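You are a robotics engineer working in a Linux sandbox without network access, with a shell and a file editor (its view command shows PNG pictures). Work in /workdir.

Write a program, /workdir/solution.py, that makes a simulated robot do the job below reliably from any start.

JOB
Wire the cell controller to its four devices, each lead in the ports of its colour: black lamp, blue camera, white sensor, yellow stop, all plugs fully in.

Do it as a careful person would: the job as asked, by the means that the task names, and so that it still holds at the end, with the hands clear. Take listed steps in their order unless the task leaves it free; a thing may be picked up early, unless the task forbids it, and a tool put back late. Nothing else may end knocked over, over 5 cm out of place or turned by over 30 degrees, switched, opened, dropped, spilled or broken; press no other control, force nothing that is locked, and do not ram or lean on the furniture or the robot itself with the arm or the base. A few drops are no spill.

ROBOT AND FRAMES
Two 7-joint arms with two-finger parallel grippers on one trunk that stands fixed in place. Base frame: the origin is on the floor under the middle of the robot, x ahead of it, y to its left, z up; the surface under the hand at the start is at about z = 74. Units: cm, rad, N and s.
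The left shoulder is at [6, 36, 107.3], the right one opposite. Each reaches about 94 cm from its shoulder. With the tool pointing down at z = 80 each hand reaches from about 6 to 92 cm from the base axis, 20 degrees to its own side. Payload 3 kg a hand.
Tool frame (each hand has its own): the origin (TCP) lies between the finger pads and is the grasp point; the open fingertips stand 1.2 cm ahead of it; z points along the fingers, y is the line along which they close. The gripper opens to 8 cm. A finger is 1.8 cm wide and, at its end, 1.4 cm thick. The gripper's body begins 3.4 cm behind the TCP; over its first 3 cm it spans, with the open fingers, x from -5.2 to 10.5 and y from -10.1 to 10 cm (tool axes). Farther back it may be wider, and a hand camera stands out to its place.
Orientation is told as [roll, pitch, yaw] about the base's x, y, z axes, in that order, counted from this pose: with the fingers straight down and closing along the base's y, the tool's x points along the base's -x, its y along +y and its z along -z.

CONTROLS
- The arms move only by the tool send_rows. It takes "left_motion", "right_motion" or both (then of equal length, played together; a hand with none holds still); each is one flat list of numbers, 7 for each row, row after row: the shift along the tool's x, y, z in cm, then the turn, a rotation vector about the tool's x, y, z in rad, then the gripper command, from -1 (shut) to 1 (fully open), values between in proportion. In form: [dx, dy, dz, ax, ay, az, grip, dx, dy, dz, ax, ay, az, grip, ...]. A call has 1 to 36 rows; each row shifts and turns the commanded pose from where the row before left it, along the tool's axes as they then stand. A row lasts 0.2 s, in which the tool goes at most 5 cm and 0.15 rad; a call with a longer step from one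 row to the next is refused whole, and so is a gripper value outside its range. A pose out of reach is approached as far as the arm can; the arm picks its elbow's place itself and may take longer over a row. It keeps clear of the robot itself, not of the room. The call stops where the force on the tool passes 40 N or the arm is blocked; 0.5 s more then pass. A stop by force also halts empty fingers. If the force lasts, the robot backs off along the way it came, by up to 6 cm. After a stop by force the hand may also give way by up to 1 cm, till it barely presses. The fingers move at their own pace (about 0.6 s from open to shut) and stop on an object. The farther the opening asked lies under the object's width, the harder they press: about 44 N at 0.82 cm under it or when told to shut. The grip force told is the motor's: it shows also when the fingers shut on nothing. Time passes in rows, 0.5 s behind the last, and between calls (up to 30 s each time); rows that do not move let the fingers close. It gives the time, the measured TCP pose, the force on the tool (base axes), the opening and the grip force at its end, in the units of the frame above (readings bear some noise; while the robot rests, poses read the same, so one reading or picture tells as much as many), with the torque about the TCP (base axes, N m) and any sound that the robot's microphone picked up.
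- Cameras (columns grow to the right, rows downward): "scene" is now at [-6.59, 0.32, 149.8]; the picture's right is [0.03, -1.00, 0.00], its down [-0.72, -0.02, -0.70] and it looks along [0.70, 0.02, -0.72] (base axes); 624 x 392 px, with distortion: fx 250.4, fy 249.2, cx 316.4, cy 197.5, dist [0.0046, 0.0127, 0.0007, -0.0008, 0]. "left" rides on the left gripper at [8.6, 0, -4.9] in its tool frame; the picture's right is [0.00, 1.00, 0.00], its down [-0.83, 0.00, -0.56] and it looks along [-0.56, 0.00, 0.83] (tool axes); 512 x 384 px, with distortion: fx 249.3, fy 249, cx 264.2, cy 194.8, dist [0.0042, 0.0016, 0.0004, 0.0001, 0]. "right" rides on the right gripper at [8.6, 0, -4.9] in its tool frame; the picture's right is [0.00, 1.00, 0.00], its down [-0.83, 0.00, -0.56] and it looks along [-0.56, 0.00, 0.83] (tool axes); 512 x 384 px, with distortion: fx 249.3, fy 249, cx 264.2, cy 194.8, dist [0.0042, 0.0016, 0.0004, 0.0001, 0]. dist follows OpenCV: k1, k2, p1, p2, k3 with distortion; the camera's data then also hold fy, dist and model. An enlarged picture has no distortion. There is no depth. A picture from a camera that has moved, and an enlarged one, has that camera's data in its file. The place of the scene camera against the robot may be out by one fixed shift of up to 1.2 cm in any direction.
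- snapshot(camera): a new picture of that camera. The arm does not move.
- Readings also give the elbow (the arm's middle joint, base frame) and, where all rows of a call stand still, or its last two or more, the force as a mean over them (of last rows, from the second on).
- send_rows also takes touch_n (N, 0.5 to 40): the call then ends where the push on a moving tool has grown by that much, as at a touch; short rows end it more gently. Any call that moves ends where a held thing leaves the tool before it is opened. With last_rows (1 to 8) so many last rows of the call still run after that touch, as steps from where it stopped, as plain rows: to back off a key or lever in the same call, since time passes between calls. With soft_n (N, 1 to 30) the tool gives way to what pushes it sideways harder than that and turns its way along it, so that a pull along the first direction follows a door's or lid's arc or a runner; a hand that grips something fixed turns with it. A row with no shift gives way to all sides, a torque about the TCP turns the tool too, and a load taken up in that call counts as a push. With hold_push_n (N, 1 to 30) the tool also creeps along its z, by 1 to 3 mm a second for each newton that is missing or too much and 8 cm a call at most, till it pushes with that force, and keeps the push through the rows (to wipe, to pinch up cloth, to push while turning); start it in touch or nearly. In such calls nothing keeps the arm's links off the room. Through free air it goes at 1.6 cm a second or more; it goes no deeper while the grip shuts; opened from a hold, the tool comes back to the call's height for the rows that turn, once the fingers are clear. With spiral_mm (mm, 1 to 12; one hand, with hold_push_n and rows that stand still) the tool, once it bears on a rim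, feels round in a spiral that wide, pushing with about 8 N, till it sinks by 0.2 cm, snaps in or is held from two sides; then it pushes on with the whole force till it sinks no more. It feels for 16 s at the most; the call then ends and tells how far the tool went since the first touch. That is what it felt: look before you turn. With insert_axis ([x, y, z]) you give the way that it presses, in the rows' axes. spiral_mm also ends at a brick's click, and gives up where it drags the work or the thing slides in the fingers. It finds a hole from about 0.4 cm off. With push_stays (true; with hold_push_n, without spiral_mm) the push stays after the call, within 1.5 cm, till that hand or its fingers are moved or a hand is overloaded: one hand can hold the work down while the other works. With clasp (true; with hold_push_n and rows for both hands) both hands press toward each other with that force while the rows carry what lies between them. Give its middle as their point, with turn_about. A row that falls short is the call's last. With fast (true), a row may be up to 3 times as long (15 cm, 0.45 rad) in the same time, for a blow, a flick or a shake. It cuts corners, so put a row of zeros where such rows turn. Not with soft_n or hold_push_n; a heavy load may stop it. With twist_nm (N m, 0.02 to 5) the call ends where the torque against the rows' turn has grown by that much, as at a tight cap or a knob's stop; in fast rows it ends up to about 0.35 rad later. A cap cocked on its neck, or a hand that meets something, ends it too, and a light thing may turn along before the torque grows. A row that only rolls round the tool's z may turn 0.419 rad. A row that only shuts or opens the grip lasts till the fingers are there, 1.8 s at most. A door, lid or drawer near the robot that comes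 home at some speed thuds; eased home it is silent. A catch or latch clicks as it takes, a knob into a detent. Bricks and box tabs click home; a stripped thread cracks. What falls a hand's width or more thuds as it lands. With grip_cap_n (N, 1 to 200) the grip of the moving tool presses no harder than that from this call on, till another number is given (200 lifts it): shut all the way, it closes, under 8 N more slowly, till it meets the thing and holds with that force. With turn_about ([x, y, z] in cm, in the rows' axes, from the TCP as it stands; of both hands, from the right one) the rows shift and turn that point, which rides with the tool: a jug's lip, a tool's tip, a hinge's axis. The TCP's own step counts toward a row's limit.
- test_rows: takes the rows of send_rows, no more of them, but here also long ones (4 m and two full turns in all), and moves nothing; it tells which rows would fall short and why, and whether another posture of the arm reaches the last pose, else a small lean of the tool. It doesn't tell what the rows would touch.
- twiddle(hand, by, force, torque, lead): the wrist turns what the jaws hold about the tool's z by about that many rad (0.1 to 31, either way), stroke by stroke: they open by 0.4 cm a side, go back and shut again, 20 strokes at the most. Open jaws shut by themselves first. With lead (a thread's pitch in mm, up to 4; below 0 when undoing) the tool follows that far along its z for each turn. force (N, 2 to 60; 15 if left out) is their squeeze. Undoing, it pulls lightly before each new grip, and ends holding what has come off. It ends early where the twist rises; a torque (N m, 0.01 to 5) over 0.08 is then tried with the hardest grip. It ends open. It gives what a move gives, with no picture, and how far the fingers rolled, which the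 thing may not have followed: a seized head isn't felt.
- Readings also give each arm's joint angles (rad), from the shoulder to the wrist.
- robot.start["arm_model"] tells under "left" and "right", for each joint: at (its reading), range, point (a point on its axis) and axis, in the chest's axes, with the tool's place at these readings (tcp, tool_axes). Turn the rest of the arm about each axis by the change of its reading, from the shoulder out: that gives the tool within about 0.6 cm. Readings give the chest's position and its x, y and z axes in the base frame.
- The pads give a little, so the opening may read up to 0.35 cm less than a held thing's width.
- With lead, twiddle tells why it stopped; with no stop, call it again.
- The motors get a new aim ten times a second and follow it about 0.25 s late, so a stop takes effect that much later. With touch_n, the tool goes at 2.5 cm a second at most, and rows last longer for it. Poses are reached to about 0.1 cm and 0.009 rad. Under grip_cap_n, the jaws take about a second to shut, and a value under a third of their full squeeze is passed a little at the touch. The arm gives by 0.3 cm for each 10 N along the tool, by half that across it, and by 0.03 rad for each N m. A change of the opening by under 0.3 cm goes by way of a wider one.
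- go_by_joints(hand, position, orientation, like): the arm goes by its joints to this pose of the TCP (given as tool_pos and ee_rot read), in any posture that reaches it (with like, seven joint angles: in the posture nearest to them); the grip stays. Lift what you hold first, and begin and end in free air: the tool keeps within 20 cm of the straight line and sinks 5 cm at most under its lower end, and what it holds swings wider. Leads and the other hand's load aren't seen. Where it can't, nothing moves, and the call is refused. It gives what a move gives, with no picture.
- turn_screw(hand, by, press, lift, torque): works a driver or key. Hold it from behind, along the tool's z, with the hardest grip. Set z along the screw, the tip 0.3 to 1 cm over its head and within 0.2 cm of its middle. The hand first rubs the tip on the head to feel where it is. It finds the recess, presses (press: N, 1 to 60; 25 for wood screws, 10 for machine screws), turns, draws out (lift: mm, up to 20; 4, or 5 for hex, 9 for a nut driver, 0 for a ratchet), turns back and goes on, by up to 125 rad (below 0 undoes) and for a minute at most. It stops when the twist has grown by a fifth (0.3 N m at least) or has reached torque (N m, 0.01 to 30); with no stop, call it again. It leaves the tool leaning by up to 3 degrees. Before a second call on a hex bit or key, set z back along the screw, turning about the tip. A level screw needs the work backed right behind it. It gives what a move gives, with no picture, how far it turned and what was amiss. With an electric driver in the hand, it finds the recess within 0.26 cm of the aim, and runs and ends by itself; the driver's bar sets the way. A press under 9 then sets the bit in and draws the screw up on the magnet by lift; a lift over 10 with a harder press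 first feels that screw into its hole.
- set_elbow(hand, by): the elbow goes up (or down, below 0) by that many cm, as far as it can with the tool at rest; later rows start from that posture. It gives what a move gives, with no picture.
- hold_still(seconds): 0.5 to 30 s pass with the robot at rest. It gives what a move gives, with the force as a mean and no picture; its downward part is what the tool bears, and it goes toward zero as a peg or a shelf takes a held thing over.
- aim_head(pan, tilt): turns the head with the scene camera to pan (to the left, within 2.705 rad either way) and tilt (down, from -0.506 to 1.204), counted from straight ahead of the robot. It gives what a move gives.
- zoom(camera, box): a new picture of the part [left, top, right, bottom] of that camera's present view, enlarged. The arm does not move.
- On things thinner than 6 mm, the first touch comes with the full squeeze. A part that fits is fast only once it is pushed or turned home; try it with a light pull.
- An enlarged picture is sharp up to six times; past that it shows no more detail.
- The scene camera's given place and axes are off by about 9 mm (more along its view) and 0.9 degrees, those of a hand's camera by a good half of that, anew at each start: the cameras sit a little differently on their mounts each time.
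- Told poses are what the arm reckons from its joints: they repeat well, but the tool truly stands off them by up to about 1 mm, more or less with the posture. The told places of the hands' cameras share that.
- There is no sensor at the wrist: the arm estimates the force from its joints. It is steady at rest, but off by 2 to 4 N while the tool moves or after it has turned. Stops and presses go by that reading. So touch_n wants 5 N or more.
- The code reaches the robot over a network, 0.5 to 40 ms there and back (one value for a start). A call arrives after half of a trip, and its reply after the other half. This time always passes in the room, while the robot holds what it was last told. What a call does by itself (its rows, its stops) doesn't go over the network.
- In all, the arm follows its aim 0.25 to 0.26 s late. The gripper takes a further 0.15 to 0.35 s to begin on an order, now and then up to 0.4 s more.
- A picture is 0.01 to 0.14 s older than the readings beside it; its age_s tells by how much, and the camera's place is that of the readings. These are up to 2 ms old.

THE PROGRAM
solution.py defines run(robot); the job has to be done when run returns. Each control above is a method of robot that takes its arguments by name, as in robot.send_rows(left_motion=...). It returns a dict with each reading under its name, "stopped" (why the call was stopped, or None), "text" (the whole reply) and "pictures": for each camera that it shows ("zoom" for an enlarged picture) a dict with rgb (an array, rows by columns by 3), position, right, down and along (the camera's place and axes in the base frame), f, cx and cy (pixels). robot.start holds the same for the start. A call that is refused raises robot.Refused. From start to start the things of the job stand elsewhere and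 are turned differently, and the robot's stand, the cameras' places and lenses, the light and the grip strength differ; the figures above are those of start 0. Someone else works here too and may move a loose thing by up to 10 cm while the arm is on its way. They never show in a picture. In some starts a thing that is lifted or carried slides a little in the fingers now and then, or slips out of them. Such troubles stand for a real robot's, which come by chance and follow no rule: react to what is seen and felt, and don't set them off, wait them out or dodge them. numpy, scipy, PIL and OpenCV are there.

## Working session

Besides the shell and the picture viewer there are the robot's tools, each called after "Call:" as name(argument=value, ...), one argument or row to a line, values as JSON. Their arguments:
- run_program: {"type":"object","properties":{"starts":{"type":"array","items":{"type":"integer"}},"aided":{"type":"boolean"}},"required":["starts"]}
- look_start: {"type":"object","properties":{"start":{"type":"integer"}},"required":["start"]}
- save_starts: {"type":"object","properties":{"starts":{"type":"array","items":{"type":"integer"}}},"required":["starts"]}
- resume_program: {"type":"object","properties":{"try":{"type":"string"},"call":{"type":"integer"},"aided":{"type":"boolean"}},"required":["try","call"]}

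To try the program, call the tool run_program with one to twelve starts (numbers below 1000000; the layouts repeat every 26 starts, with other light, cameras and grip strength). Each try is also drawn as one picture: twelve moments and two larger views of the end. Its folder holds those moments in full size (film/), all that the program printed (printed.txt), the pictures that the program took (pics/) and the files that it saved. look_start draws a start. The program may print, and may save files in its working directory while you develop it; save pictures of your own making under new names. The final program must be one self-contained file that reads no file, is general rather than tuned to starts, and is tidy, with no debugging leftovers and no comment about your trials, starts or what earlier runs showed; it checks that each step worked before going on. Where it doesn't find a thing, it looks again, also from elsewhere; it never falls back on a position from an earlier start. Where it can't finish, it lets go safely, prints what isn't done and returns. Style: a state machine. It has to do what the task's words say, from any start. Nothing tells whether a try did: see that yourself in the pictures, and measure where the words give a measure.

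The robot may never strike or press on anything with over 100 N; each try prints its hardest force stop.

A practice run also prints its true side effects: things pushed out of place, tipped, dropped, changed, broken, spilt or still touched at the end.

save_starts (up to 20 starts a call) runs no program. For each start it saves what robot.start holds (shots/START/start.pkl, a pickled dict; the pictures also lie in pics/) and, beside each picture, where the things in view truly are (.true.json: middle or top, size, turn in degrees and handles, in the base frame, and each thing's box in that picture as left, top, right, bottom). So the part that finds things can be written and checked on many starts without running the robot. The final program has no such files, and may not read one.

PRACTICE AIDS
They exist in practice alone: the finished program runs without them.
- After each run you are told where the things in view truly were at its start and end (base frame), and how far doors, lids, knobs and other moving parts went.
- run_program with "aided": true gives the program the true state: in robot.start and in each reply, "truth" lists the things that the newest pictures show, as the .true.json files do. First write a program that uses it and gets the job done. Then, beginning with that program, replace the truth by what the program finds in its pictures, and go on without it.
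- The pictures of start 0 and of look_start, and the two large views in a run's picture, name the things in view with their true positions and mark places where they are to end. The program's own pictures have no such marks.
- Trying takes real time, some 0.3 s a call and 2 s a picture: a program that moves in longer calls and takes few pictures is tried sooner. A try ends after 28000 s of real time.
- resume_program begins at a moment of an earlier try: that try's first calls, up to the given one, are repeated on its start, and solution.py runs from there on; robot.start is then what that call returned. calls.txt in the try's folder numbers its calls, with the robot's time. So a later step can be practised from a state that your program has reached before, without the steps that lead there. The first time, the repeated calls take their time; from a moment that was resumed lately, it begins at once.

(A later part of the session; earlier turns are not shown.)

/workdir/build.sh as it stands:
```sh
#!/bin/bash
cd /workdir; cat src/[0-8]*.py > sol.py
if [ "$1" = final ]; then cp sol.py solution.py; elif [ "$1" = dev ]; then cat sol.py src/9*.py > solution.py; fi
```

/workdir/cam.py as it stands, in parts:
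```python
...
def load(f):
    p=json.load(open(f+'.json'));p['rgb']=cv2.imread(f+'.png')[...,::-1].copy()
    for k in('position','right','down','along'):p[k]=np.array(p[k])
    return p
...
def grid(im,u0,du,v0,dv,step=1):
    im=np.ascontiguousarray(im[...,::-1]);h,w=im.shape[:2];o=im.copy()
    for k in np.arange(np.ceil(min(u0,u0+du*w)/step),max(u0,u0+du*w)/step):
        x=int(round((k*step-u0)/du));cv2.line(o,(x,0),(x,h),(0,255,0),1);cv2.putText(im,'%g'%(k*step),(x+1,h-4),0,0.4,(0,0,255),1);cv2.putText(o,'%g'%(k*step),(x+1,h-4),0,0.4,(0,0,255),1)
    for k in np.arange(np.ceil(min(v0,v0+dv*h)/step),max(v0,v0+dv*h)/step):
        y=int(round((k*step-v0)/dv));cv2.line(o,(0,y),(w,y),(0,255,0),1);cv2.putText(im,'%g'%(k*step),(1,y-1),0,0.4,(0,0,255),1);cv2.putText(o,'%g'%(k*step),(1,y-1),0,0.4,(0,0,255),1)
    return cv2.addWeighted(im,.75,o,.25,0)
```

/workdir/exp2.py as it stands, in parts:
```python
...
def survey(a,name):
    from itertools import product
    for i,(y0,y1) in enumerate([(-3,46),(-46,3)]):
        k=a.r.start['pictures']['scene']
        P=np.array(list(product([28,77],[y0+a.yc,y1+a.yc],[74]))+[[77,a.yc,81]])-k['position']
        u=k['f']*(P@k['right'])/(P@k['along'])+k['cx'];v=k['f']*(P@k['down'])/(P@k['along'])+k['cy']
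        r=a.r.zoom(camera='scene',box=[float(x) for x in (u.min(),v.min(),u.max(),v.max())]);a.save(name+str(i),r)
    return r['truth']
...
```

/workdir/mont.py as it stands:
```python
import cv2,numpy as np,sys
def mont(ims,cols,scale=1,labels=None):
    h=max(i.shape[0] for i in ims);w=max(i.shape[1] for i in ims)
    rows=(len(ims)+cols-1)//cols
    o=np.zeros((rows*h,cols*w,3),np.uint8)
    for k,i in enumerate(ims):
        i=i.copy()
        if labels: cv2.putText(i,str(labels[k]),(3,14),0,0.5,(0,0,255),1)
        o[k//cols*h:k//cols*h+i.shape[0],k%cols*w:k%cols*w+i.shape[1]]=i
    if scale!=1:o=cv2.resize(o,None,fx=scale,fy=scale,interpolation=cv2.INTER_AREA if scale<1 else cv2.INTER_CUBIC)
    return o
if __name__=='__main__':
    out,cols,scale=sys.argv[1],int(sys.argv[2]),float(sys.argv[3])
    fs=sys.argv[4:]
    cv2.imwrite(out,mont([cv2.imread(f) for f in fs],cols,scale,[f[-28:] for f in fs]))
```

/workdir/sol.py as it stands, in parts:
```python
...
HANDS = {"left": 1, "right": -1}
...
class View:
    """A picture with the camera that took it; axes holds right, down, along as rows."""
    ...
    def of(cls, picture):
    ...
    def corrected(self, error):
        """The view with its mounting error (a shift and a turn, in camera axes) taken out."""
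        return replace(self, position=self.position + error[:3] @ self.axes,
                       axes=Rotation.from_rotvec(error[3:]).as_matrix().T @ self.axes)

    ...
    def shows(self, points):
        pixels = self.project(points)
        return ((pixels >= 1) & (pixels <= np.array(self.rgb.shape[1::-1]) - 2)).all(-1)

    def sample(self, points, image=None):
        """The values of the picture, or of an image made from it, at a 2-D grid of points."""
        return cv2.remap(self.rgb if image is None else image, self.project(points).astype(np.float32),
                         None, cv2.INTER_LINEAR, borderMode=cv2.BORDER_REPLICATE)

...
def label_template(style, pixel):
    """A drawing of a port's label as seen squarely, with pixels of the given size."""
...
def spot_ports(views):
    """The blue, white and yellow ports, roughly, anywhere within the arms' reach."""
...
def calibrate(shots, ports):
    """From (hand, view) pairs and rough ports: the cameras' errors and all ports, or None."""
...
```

View /workdir/v/a.png

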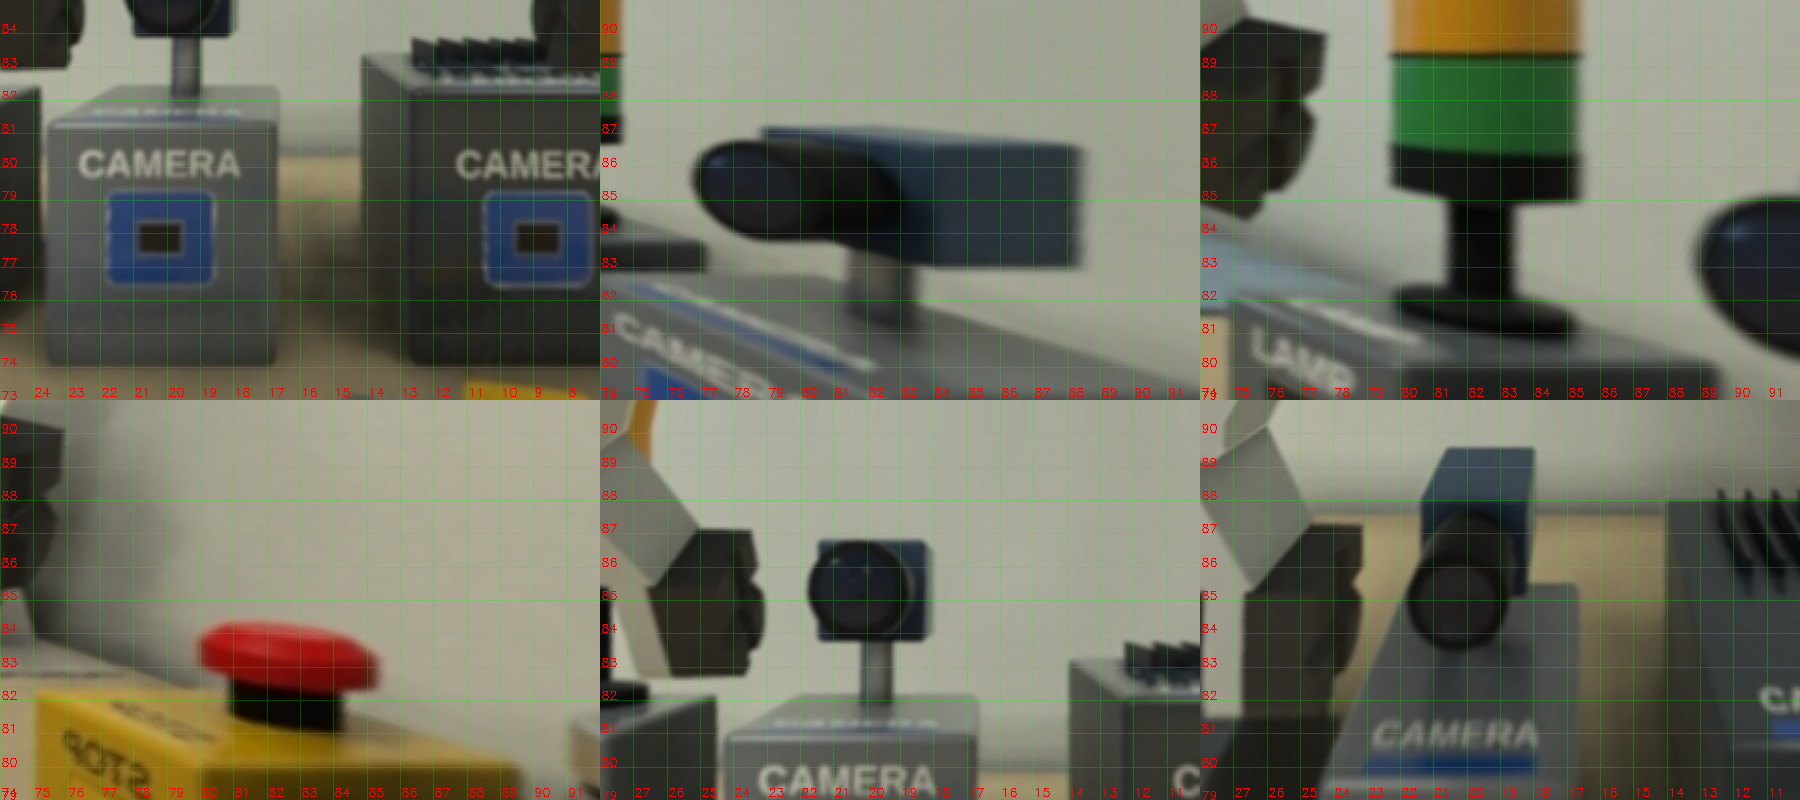

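```bash
cd /workdir
python3 - <<'E'
from sol import *
import sol,pickle
from mont import mont
from cam import grid
acc={}
for s in (1,2,3,13):
    d=f'runs/007_start{s}/'
    L=lambda n:pickle.load(open(d+n+'.pkl','rb'))
    st=pickle.load(open(f'shots/{s}/start.pkl','rb'))
    sol.LABEL_HALF=(1.6,1.4)
    ports=spot_ports([View.of(st['pictures'][h]) for h in HANDS])
    shots=[(h,View.of(L(f'cal{k}{h}')[0]['pictures'][h])) for h in HANDS for k in range(5)]
    e,ports=calibrate(shots,ports);print(np.array(sorted([p.position for p in ports],key=lambda p:p[1])).T.round(2))
    u,w=np.meshgrid(np.arange(-200,200)*.01,np.arange(-180,180)*.01)
    for h,v in shots:
        v=v.corrected(e[h])
        for p in ports:
            G=p.position+np.stack([0*u,-u,-w],-1)
            if v.shows(G).all() and np.linalg.norm(p.position-v.position)<24:acc.setdefault(p.style,[]).append(v.sample(G))
ims=[grid(np.mean(a,0).astype(np.uint8),-2,.01,-1.8,.01,.5) for a in acc.values()]+[grid(cv2.resize(label_template(k,.05),None,fx=5,fy=5).astype(np.uint8),-1.875,.01,-1.675,.01,.5) for k in acc]
cv2.imwrite('v/a.png',mont(ims,5))
E
```

```text
[[ 76.92  76.91  76.89  76.88  76.87  76.86  76.85  76.83]
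 [-30.04 -19.97  -8.6   -2.88   3.14   8.86  20.22  30.26]
 [ 77.83  77.83  77.83  77.83  77.83  77.83  77.83  77.83]]
[[ 76.96  76.97  76.97  76.97  76.98  76.98  76.98  76.99]
 [-29.92 -19.92  -8.64  -2.95   3.03   8.7   19.96  29.92]
 [ 77.94  77.94  77.94  77.94  77.94  77.94  77.94  77.94]]
[[ 77.    77.    76.99  76.98  76.98  76.97  76.97  76.96]
 [-24.86 -14.98  -3.76   1.92   7.92  13.63  24.96  34.99]
 [ 77.94  77.94  77.94  77.94  77.94  77.94  77.94  77.94]]
[[ 77.08  77.06  77.04  77.02  77.01  77.    76.98  76.96]
 [-29.91 -19.87  -8.54  -2.83   3.18   8.87  20.19  30.2 ]
 [ 77.86  77.86  77.86  77.86  77.86  77.86  77.86  77.86]]
```

View /workdir/v/a.png

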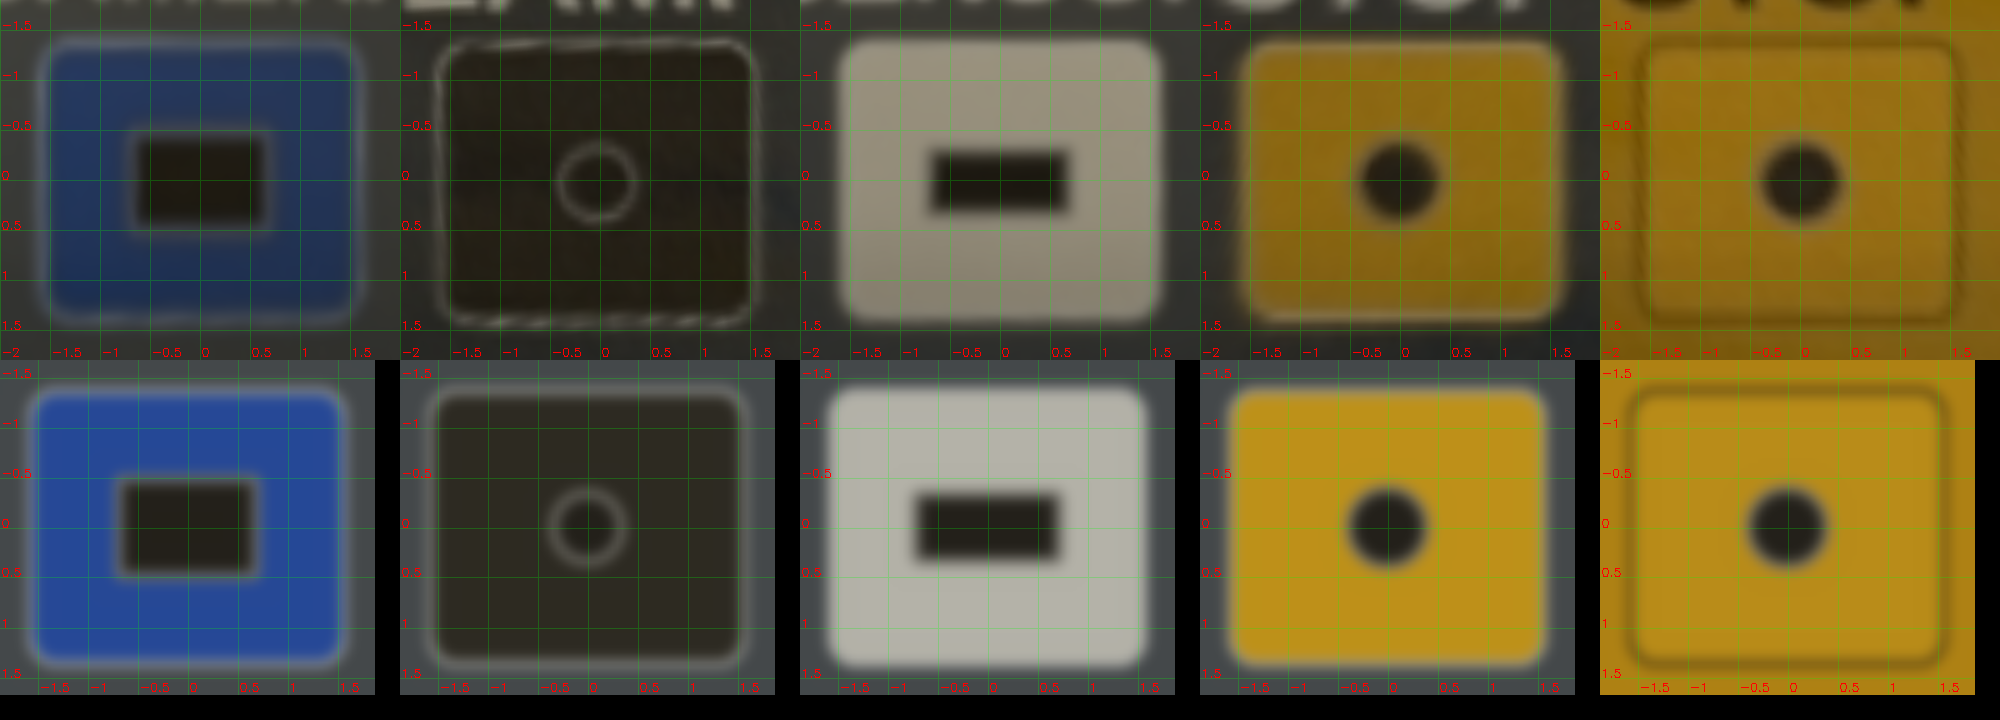

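```bash
cd /workdir && ls && cat build.sh && cat src/00_head.py src/10_geometry.py
```

```text
build.sh
cam.py
exp1.py
exp2.py
lib0.py
mont.py
pics
runs
shots
sol.py
solution.py
src
start0
t_cal.py
v
#!/bin/bash
cd /workdir; cat src/[0-8]*.py > sol.py
if [ "$1" = final ]; then cp sol.py solution.py; elif [ "$1" = dev ]; then cat sol.py src/9*.py > solution.py; fi
"""Wires the cell controller to its lamp, camera, sensor and stop button.

The job runs as a state machine (class Job). It finds the eight ports and
calibrates the cameras on them, lays the leads out clear of the place where
their loops will hang, and then plugs them in, one plug at a time. The table is
surveyed anew after every step, so a lead that has slipped or was moved is
simply taken up again where it lies. Units: cm, rad, N.
"""
from dataclasses import dataclass, replace
from itertools import product

import cv2
import numpy as np
from scipy import ndimage
from scipy.optimize import least_squares, minimize
from scipy.sparse import coo_matrix
from scipy.sparse.csgraph import dijkstra
from scipy.spatial import cKDTree
from scipy.spatial.transform import Rotation

HANDS = {"left": 1, "right": -1}
COLOURS = ("black", "blue", "white", "yellow")
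UP = np.array([0.0, 0.0, 1.0])
TABLE_Z = 74.0

# Sizes of the parts.
PLUG_HALF = np.array([1.5, 0.85, 0.7])
BOOT_LENGTH = 1.0
TIP_LENGTH = {"black": 1.0, "blue": 1.3, "white": 0.9, "yellow": 3.0}
ROUND_TIPS = ("black", "yellow")
CABLE_RADIUS = 0.28
LEAD_LENGTH = 48.0          # between the middles of the two plug bodies
PORT_HEIGHT = 4.0
LABEL_HALF = (1.7, 1.5)
DEVICE_HEIGHT = 8.0


# ---------------------------------------------------------------- geometry

def turn(axis, angle):
    return Rotation.from_euler(axis, angle).as_matrix()


def heading(yaw):
    return np.array([np.cos(yaw), np.sin(yaw), 0.0])


def wrap(angle):
    return (angle + np.pi) % (2 * np.pi) - np.pi


def at_height(point, z):
    return np.array([point[0], point[1], z])


FINGERS_DOWN = np.diag([-1.0, 1.0, -1.0])


@dataclass
class View:
    """A picture with the camera that took it; axes holds right, down, along as rows."""
    rgb: np.ndarray
    position: np.ndarray
    axes: np.ndarray
    focal: np.ndarray
    centre: np.ndarray
    dist: np.ndarray

    @classmethod
    def of(cls, picture):
        axes = np.array([picture[k] for k in ("right", "down", "along")], float)
        dist = picture.get("dist")
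        return cls(np.asarray(picture["rgb"], np.float32), np.array(picture["position"], float),
                   Rotation.from_matrix(axes).as_matrix(),
                   np.array([picture["f"], picture.get("fy", picture["f"])], float),
                   np.array([picture["cx"], picture["cy"]], float),
                   np.zeros(5) if dist is None else np.array(dist, float))

    def corrected(self, error):
        """The view with its mounting error (a shift and a turn, in camera axes) taken out."""
        return replace(self, position=self.position + error[:3] @ self.axes,
                       axes=Rotation.from_rotvec(error[3:]).as_matrix().T @ self.axes)

    def project(self, points):
        local = (np.asarray(points) - self.position) @ self.axes.T
        depth = np.maximum(local[..., 2], 0.5)
        x, y = np.clip(local[..., 0] / depth, -3, 3), np.clip(local[..., 1] / depth, -3, 3)
        if self.dist.any():
            k1, k2, p1, p2, k3 = self.dist
            r = x * x + y * y
            x, y = (x * k + 2 * p1 * x * y + p2 * (r + 2 * x * x),
                    y * k + 2 * p2 * x * y + p1 * (r + 2 * y * y))
        return np.stack([x, y], -1) * self.focal + self.centre

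    def shows(self, points):
        pixels = self.project(points)
        return ((pixels >= 1) & (pixels <= np.array(self.rgb.shape[1::-1]) - 2)).all(-1)

    def sample(self, points, image=None):
        """The values of the picture, or of an image made from it, at a 2-D grid of points."""
        return cv2.remap(self.rgb if image is None else image, self.project(points).astype(np.float32),
                         None, cv2.INTER_LINEAR, borderMode=cv2.BORDER_REPLICATE)

    def slide_to(self, point, z):
        """The place at height z that looks the same as the point."""
        way = point - self.position
        return self.position + way * (z - self.position[2]) / way[2]


@dataclass
class Row:
    """The front plane of the devices. Its axes: into the devices, to the left, up from the table."""
    origin: np.ndarray
    yaw: float

    def point(self, depth, side, height):
        return self.origin + np.stack(np.broadcast_arrays(depth, side, height), -1) @ turn("z", self.yaw).T

    def local(self, points):
        return (np.asarray(points) - self.origin) @ turn("z", self.yaw)
```

```bash
cd /workdir && cat src/20_ports.py && cat lib0.py && cat cam.py && cat mont.py && nproc && free -g
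```

```text
# ---------------------------------------------------------------- ports

@dataclass
class Port:
    colour: str
    style: str
    position: np.ndarray
    filled: bool = False


# style: colours of the housing, the label's outline, the label and the hole; half size of the hole.
LABEL_STYLES = {
    "black": ((68, 72, 74), (165, 165, 160), (45, 42, 34), (35, 32, 26), (0.3, 0.3)),
    "blue": ((68, 72, 74), (165, 165, 160), (38, 72, 150), (35, 32, 26), (0.65, 0.45)),
    "white": ((68, 72, 74), (175, 175, 170), (180, 178, 168), (35, 32, 26), (0.68, 0.3)),
    "yellow": ((68, 72, 74), (165, 165, 160), (190, 145, 25), (35, 32, 26), (0.35, 0.35)),
    "yellow on yellow": ((175, 130, 20), (70, 55, 20), (185, 140, 25), (35, 32, 26), (0.35, 0.35)),
}


def label_template(style, pixel):
    """A drawing of a port's label as seen squarely, with pixels of the given size."""
    housing, outline, label, hole, hole_half = LABEL_STYLES[style]
    fine = 5
    reach = [int(round((half + 0.25) / pixel)) for half in LABEL_HALF]
    u, v = np.meshgrid(*[(np.arange((2 * n + 1) * fine) - (n * fine + fine // 2)) * pixel / fine for n in reach])

    def outside(half, radius):
        du, dv = np.abs(u) - half[0] + radius, np.abs(v) - half[1] + radius
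        return np.hypot(np.maximum(du, 0), np.maximum(dv, 0)) + np.minimum(np.maximum(du, dv), 0) - radius

    from_label = outside(LABEL_HALF, 0.3)
    from_hole = outside(hole_half, hole_half[0] if style.split()[0] in ROUND_TIPS else 0.0)
    image = np.empty(u.shape + (3,), np.float32)
    image[:] = housing
    image[from_label < 0] = outline
    image[from_label < -0.06] = label
    image[from_hole < 0.08] = (120, 118, 110)
    image[from_hole < 0] = hole
    image = cv2.GaussianBlur(image, (0, 0), 0.06 * fine / pixel)
    return cv2.resize(image, None, fx=1 / fine, fy=1 / fine, interpolation=cv2.INTER_AREA)


class LabelSearch:
    """Compares a strip of the devices' front plane in one view with the label drawings."""

    def __init__(self, view, row, sides, heights, pixel):
        self.row, self.pixel = row, pixel
        self.pad = pad = [int(round((half + 0.25) / pixel)) for half in LABEL_HALF]
        count = [int(round((high - low) / pixel)) + 1 for low, high in (sides, heights)]
        self.corner = np.array([sides[0], heights[0]])
        side, height = np.meshgrid(*[low + np.arange(-p, n + p) * pixel for low, p, n in zip(self.corner, pad, count)])
        grid = row.point(0.0, side, height)
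        self.strip = view.sample(grid)
        whole = cv2.erode(view.shows(grid).astype(np.uint8), np.ones((2 * pad[1] + 1, 2 * pad[0] + 1), np.uint8))
        self.whole = whole[pad[1]:-pad[1], pad[0]:-pad[0]]

    def scores(self, template):
        return cv2.matchTemplate(self.strip, template, cv2.TM_CCOEFF_NORMED) * self.whole

    def has_colour(self, colour, i, j):
        ring = self.strip[i + self.pad[1], j + self.pad[0] + np.round(np.array([-1.2, -1.1, 1.1, 1.2]) / self.pixel).astype(int)]
        red, _, blue = ring.mean(0) + 5
        kind = "blue" if blue > 1.5 * red else "yellow" if red > 2.2 * blue else "plain"
        return kind == (colour if colour in ("blue", "yellow") else "plain")

    def place(self, scores, i, j):
        """The point of a peak of the scores, refined between the pixels."""
        def offset(line, k):
            if not 0 < k < len(line) - 1:
                return 0.0
            return float(np.clip((line[k + 1] - line[k - 1]) / (4 * line[k] - 2 * line[k - 1] - 2 * line[k + 1] + 1e-9), -1, 1))
        side, height = self.corner + self.pixel * np.array([j + offset(scores[i], j), i + offset(scores[:, j], i)])
        return self.row.point(0.0, side, height)


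def row_through(points):
    points = np.asarray(points)
    slope, _ = np.polyfit(points[:, 1], points[:, 0], 1)
    return Row(points.mean(0) - PORT_HEIGHT * UP, -np.arctan(slope))


def spot_ports(views):
    """The blue, white and yellow ports, roughly, anywhere within the arms' reach."""
    pixel, hits = 0.125, []
    templates = {style: label_template(style, pixel) for style in LABEL_STYLES if style != "black"}
    for view, ahead in product(views, np.arange(55.0, 96.0, 2.0)):
        search = LabelSearch(view, Row(np.array([ahead, 0.0, TABLE_Z]), 0.0), (-60, 60),
                             (PORT_HEIGHT - 1.5, PORT_HEIGHT + 1.5), pixel)
        for style, template in templates.items():
            scores, colour = search.scores(template), style.split()[0]
            for i, j in np.argwhere((scores > 0.55) & (scores == ndimage.maximum_filter(scores, 15))):
                if search.has_colour(colour, i, j):
                    position = view.slide_to(search.place(scores, i, j), TABLE_Z + PORT_HEIGHT)
                    hits.append((scores[i, j], Port(colour, style, position)))
    hits.sort(key=lambda hit: -hit[0])

    def along(row):
        chosen = []
        for score, port in hits:
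            if (abs(row.local(port.position)[0]) < 0.8 and sum(p.colour == port.colour for _, p in chosen) < 2
                    and all(np.linalg.norm(p.position - port.position) > 3.5 for _, p in chosen)):
                chosen.append((score, port))
        return chosen

    best = [port.position for _, port in hits[:14]]
    rows = [along(row_through([a, b])) for a, b in product(best, best) if a[1] - b[1] > 15]
    return [port for _, port in max(rows, key=lambda chosen: sum(s - 0.5 for s, _ in chosen), default=[])]


def sight_ports(view, row, ports, leeway):
    """For each port that the view shows well: its index, its pixel and the error to expect there."""
    pixel, sightings = 0.05, []
    for index, port in enumerate(ports):
        way = port.position - view.position
        if np.linalg.norm(way) > 40 or way @ heading(row.yaw) < 0.5 * np.linalg.norm(way):
            continue
        _, side, height = row.local(port.position)
        search = LabelSearch(view, row, (side - leeway, side + leeway), (height - leeway, height + leeway), pixel)
        scores = search.scores(label_template(port.style, pixel))
        i, j = np.unravel_index(scores.argmax(), scores.shape)
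        inner = min(i, j) > 0 and search.whole[i - 1:i + 2, j - 1:j + 2].sum() == 9
        if inner and scores[i, j] > (0.4 if leeway < 1 else 0.65) and search.has_colour(port.colour, i, j):
            sightings.append((index, view.project(search.place(scores, i, j)), 0.25 if scores[i, j] > 0.75 else 0.5))
    return sightings


def adjust(shots, sightings, ports):
    """Solves for the hand cameras' mounting errors and the ports' places on one level line."""
    start = row_through([port.position for port in ports])
    sides = [start.local(port.position)[1] for port in ports]

    def unpack(x):
        row = Row(start.point(x[12], 0.0, x[13]), start.yaw + x[14])
        return (dict(zip(HANDS, (x[:6], x[6:12]))), row.point(0.0, x[15:15 + len(ports)], PORT_HEIGHT),
                x[15 + len(ports):].reshape(-1, 3))

    def misfit(x):
        errors, places, arm_errors = unpack(x)
        parts = []
        for (hand, view), seen, arm_error in zip(shots, sightings, arm_errors):
            pixels = view.corrected(errors[hand]).project(places + arm_error)
            parts += [(pixels[index] - pixel) / sigma for index, pixel, sigma in seen]
        return np.concatenate(parts)

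    def cost(x):
        return np.concatenate([misfit(x), x[:12] / np.tile([0.5] * 3 + [0.01] * 3, 2), x[15 + len(ports):] / 0.04])

    x = np.concatenate([np.zeros(15), sides, np.zeros(3 * len(shots))])
    x = least_squares(cost, x, x_scale="jac", max_nfev=5).x
    x = least_squares(cost, x, x_scale="jac", max_nfev=12, loss="soft_l1", f_scale=2.0, ftol=1e-4).x
    errors, places, _ = unpack(x)
    return errors, [replace(port, position=place) for port, place in zip(ports, places)], np.median(np.abs(misfit(x)))


def find_black_ports(views, row, ports):
    """The black labels are faint: their evidence is added up over all the calibrated views."""
    pixel, total, count = 0.05, 0.0, 0.0
    template = label_template("black", pixel)
    for view in views:
        search = LabelSearch(view, row, (-55, 55), (PORT_HEIGHT - 0.1, PORT_HEIGHT + 0.1), pixel)
        sides = -55 + pixel * np.arange(search.whole.shape[1])
        near = np.linalg.norm(row.point(0.0, sides, PORT_HEIGHT) - view.position, axis=1) < 36
        total = total + near * ndimage.maximum_filter1d(search.scores(template).max(0), 5)
        count = count + near * search.whole.max(0)
    scores, found = total / (count + 0.5), []
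    for _ in range(2):
        for port in ports + found:
            scores[np.abs(sides - row.local(port.position)[1]) < 4] = 0
        if scores.max() > 0.2:
            found.append(Port("black", "black", row.point(0.0, sides[scores.argmax()], PORT_HEIGHT)))
    return found


def calibrate(shots, ports):
    """From (hand, view) pairs and rough ports: the cameras' errors and all ports, or None."""
    errors = {hand: np.zeros(6) for hand in HANDS}
    for leeway in (3.0, 0.4):
        row = row_through([port.position for port in ports])
        views = [view.corrected(errors[hand]) for hand, view in shots]
        if leeway < 1:
            ports = ports + find_black_ports(views, row, ports)
        sightings = [sight_ports(view, row, ports, leeway) for view in views]
        if sum(map(len, sightings)) < 2 * len(shots):
            return None
        errors, ports, misfit = adjust(shots, sightings, ports)
    seen = {index for found in sightings for index, _, _ in found}
    return (errors, ports) if len(seen) == 2 * len(COLOURS) and misfit < 2 else None

import numpy as np, cv2, pickle, time
from scipy.spatial.transform import Rotation as Rot
R0=np.diag([-1.,1,-1])
def rpy2R(r): return Rot.from_euler('xyz',r).as_matrix()@R0
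def R2rpy(R): return Rot.from_matrix(R@R0.T).as_euler('xyz')
class A:
    def __init__(s,robot):
        s.r=robot; s.last=robot.start
        s.cmd={h:[np.array(s.last[h+'_tool_pos'],float),rpy2R(s.last[h+'_ee_rot'])] for h in('left','right')}
        s.g={h:s.last[h+'_finger_gap']/4-1 for h in('left','right')}
        for h in s.g:
            s.g[h]=min(1,s.g[h]) if s.last[h+'_finger_force']<5 else -1
        s.n=0
    def meas(s,h): return np.array(s.last[h+'_tool_pos'],float),rpy2R(s.last[h+'_ee_rot'])
    def pose(s,h): return s.cmd[h]
    def rows(s,h,p,R,g,step,rs=0.14,n=None):
        p0,Ra=s.pose(h)
        rv=Rot.from_matrix(Ra.T@R).as_rotvec()
        n=n or max(1,int(np.ceil(max(np.linalg.norm(p-p0)/step,np.linalg.norm(rv)/rs))))
        rows=[];Rc=Ra
        for i in range(n):
            rows.append(list(Rc.T@(p-p0)/n)+list(rv/n)+[g]); Rc=Rc@Rot.from_rotvec(rv/n).as_matrix()
        return rows
    def go(s,h,p=None,R=None,g=None,step=4,n=None,**kw):
        p0,Ra=s.pose(h)
        p=p0 if p is None else np.array(p,float)
        R=Ra if R is None else (rpy2R(R) if np.ndim(R)==1 else R)
        if g is not None:s.g[h]=g
        rows=s.rows(h,p,R,s.g[h],step,n=n)
        for i in range(0,len(rows),36):
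            s.last=s.r.send_rows(**{h+'_motion':[float(x) for r in rows[i:i+36] for x in r]},**kw)
            if s.last['stopped']:break
        l=s.last
        s.cmd[h]=s.meas(h) if (l['stopped'] or 'hold_push_n' in kw or 'soft_n' in kw) else (p,R)
        ex={k:v for k,v in l.items() if not k.startswith(('left','right','chest','head')) and k not in('text','time','stopped','truth','pictures')}
        if ex:print('   EXTRA',ex)
        print('go',h,np.round(p,2),np.round(R2rpy(R),3),'->',l[h+'_tool_pos'],l[h+'_ee_rot'],'F',l[h+'_force'],'gap',l[h+'_finger_gap'],l[h+'_finger_force'],l['stopped'],'t',l['time'])
        return s.last
    def zoom(s,h,P,size,name=None):
        p,R=s.meas(h);c=p+R@[8.6,0,-4.9];q=np.array([[0,1,0],[-.8268,0,-.5625],[-.5625,0,.8268]])@R.T@(np.array(P)-c)
        k=s.r.start['pictures'].get(h) or dict(f=249.3,cx=264.2,cy=194.8)
        u,v=k['f']*q[0]/q[2]+k['cx'],k['f']*q[1]/q[2]+k['cy'];w=k['f']*size/q[2]/2
        u=np.clip(u,w,512-w);v=np.clip(v,.75*w,384-.75*w)
        r=s.r.zoom(camera=h,box=[float(x) for x in(u-w,v-.75*w,u+w,v+.75*w)])
        if 'truth' in r: print('   ',[(t['name'][:3],t['centre'],t['yaw'],t['tilt']) for t in r['truth'] if 'plug' in t['name'] and np.linalg.norm(np.array(t['centre'])-P)<8])
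        return r
    def save(s,name,r):
        pickle.dump((r,{k:v for k,v in s.last.items() if k!='pictures'}),open(name+'.pkl','wb'))
import numpy as np, cv2, pickle, json
def ray(p,u,v):
    x=(u-p['cx'])/p['f'];y=(v-p['cy'])/p.get('fy',p['f'])
    if p.get('dist') is not None:
        x,y=cv2.undistortPoints(np.array([[[x,y]]],float),np.eye(3),np.array(p['dist'],float))[0,0]
    d=np.array(p['right'])*x+np.array(p['down'])*y+np.array(p['along'])
    return np.array(p['position'],float),d/np.linalg.norm(d)
def proj(p,P):
    P=np.asarray(P,float)-np.array(p['position'])
    z=P@np.array(p['along']);x=P@np.array(p['right'])/z;y=P@np.array(p['down'])/z
    if p.get('dist') is not None:
        k1,k2,p1,p2,k3=p['dist'];r=x*x+y*y;c=1+k1*r+k2*r*r+k3*r**3
        x,y=x*c+2*p1*x*y+p2*(r+2*x*x),y*c+p1*(r+2*y*y)+2*p2*x*y
    return np.stack([p['f']*x+p['cx'],p.get('fy',p['f'])*y+p['cy']],-1)
def tri(rs):
    A=sum(np.eye(3)-np.outer(d,d) for o,d in rs);b=sum((np.eye(3)-np.outer(d,d))@o for o,d in rs)
    X=np.linalg.solve(A,b);return X,[np.linalg.norm(np.cross(X-o,d)) for o,d in rs]
def onplane(p,u,v,ax,val):
    o,d=ray(p,u,v);return o+d*(val-o[ax])/d[ax]
def load(f):
    p=json.load(open(f+'.json'));p['rgb']=cv2.imread(f+'.png')[...,::-1].copy()
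    for k in('position','right','down','along'):p[k]=np.array(p[k])
    return p
def rect(p,o,eu,ev,w,h):
    u,v=np.meshgrid(np.arange(w),np.arange(h))
    P=np.array(o)+u[...,None]*np.array(eu)+v[...,None]*np.array(ev)
    m=proj(p,P).astype(np.float32)
    return cv2.remap(p['rgb'],m[...,0],m[...,1],cv2.INTER_CUBIC)
def grid(im,u0,du,v0,dv,step=1):
    im=np.ascontiguousarray(im[...,::-1]);h,w=im.shape[:2];o=im.copy()
    for k in np.arange(np.ceil(min(u0,u0+du*w)/step),max(u0,u0+du*w)/step):
        x=int(round((k*step-u0)/du));cv2.line(o,(x,0),(x,h),(0,255,0),1);cv2.putText(im,'%g'%(k*step),(x+1,h-4),0,0.4,(0,0,255),1);cv2.putText(o,'%g'%(k*step),(x+1,h-4),0,0.4,(0,0,255),1)
    for k in np.arange(np.ceil(min(v0,v0+dv*h)/step),max(v0,v0+dv*h)/step):
        y=int(round((k*step-v0)/dv));cv2.line(o,(0,y),(w,y),(0,255,0),1);cv2.putText(im,'%g'%(k*step),(1,y-1),0,0.4,(0,0,255),1);cv2.putText(o,'%g'%(k*step),(1,y-1),0,0.4,(0,0,255),1)
    return cv2.addWeighted(im,.75,o,.25,0)
import cv2,numpy as np,sys
def mont(ims,cols,scale=1,labels=None):
    h=max(i.shape[0] for i in ims);w=max(i.shape[1] for i in ims)
    rows=(len(ims)+cols-1)//cols
    o=np.zeros((rows*h,cols*w,3),np.uint8)
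    for k,i in enumerate(ims):
        i=i.copy()
        if labels: cv2.putText(i,str(labels[k]),(3,14),0,0.5,(0,0,255),1)
        o[k//cols*h:k//cols*h+i.shape[0],k%cols*w:k%cols*w+i.shape[1]]=i
    if scale!=1:o=cv2.resize(o,None,fx=scale,fy=scale,interpolation=cv2.INTER_AREA if scale<1 else cv2.INTER_CUBIC)
    return o
if __name__=='__main__':
    out,cols,scale=sys.argv[1],int(sys.argv[2]),float(sys.argv[3])
    fs=sys.argv[4:]
    cv2.imwrite(out,mont([cv2.imread(f) for f in fs],cols,scale,[f[-28:] for f in fs]))
2
               total        used        free      shared  buff/cache   available
Mem:               3           0           3           0           0           3
Swap:              0           0           0
```

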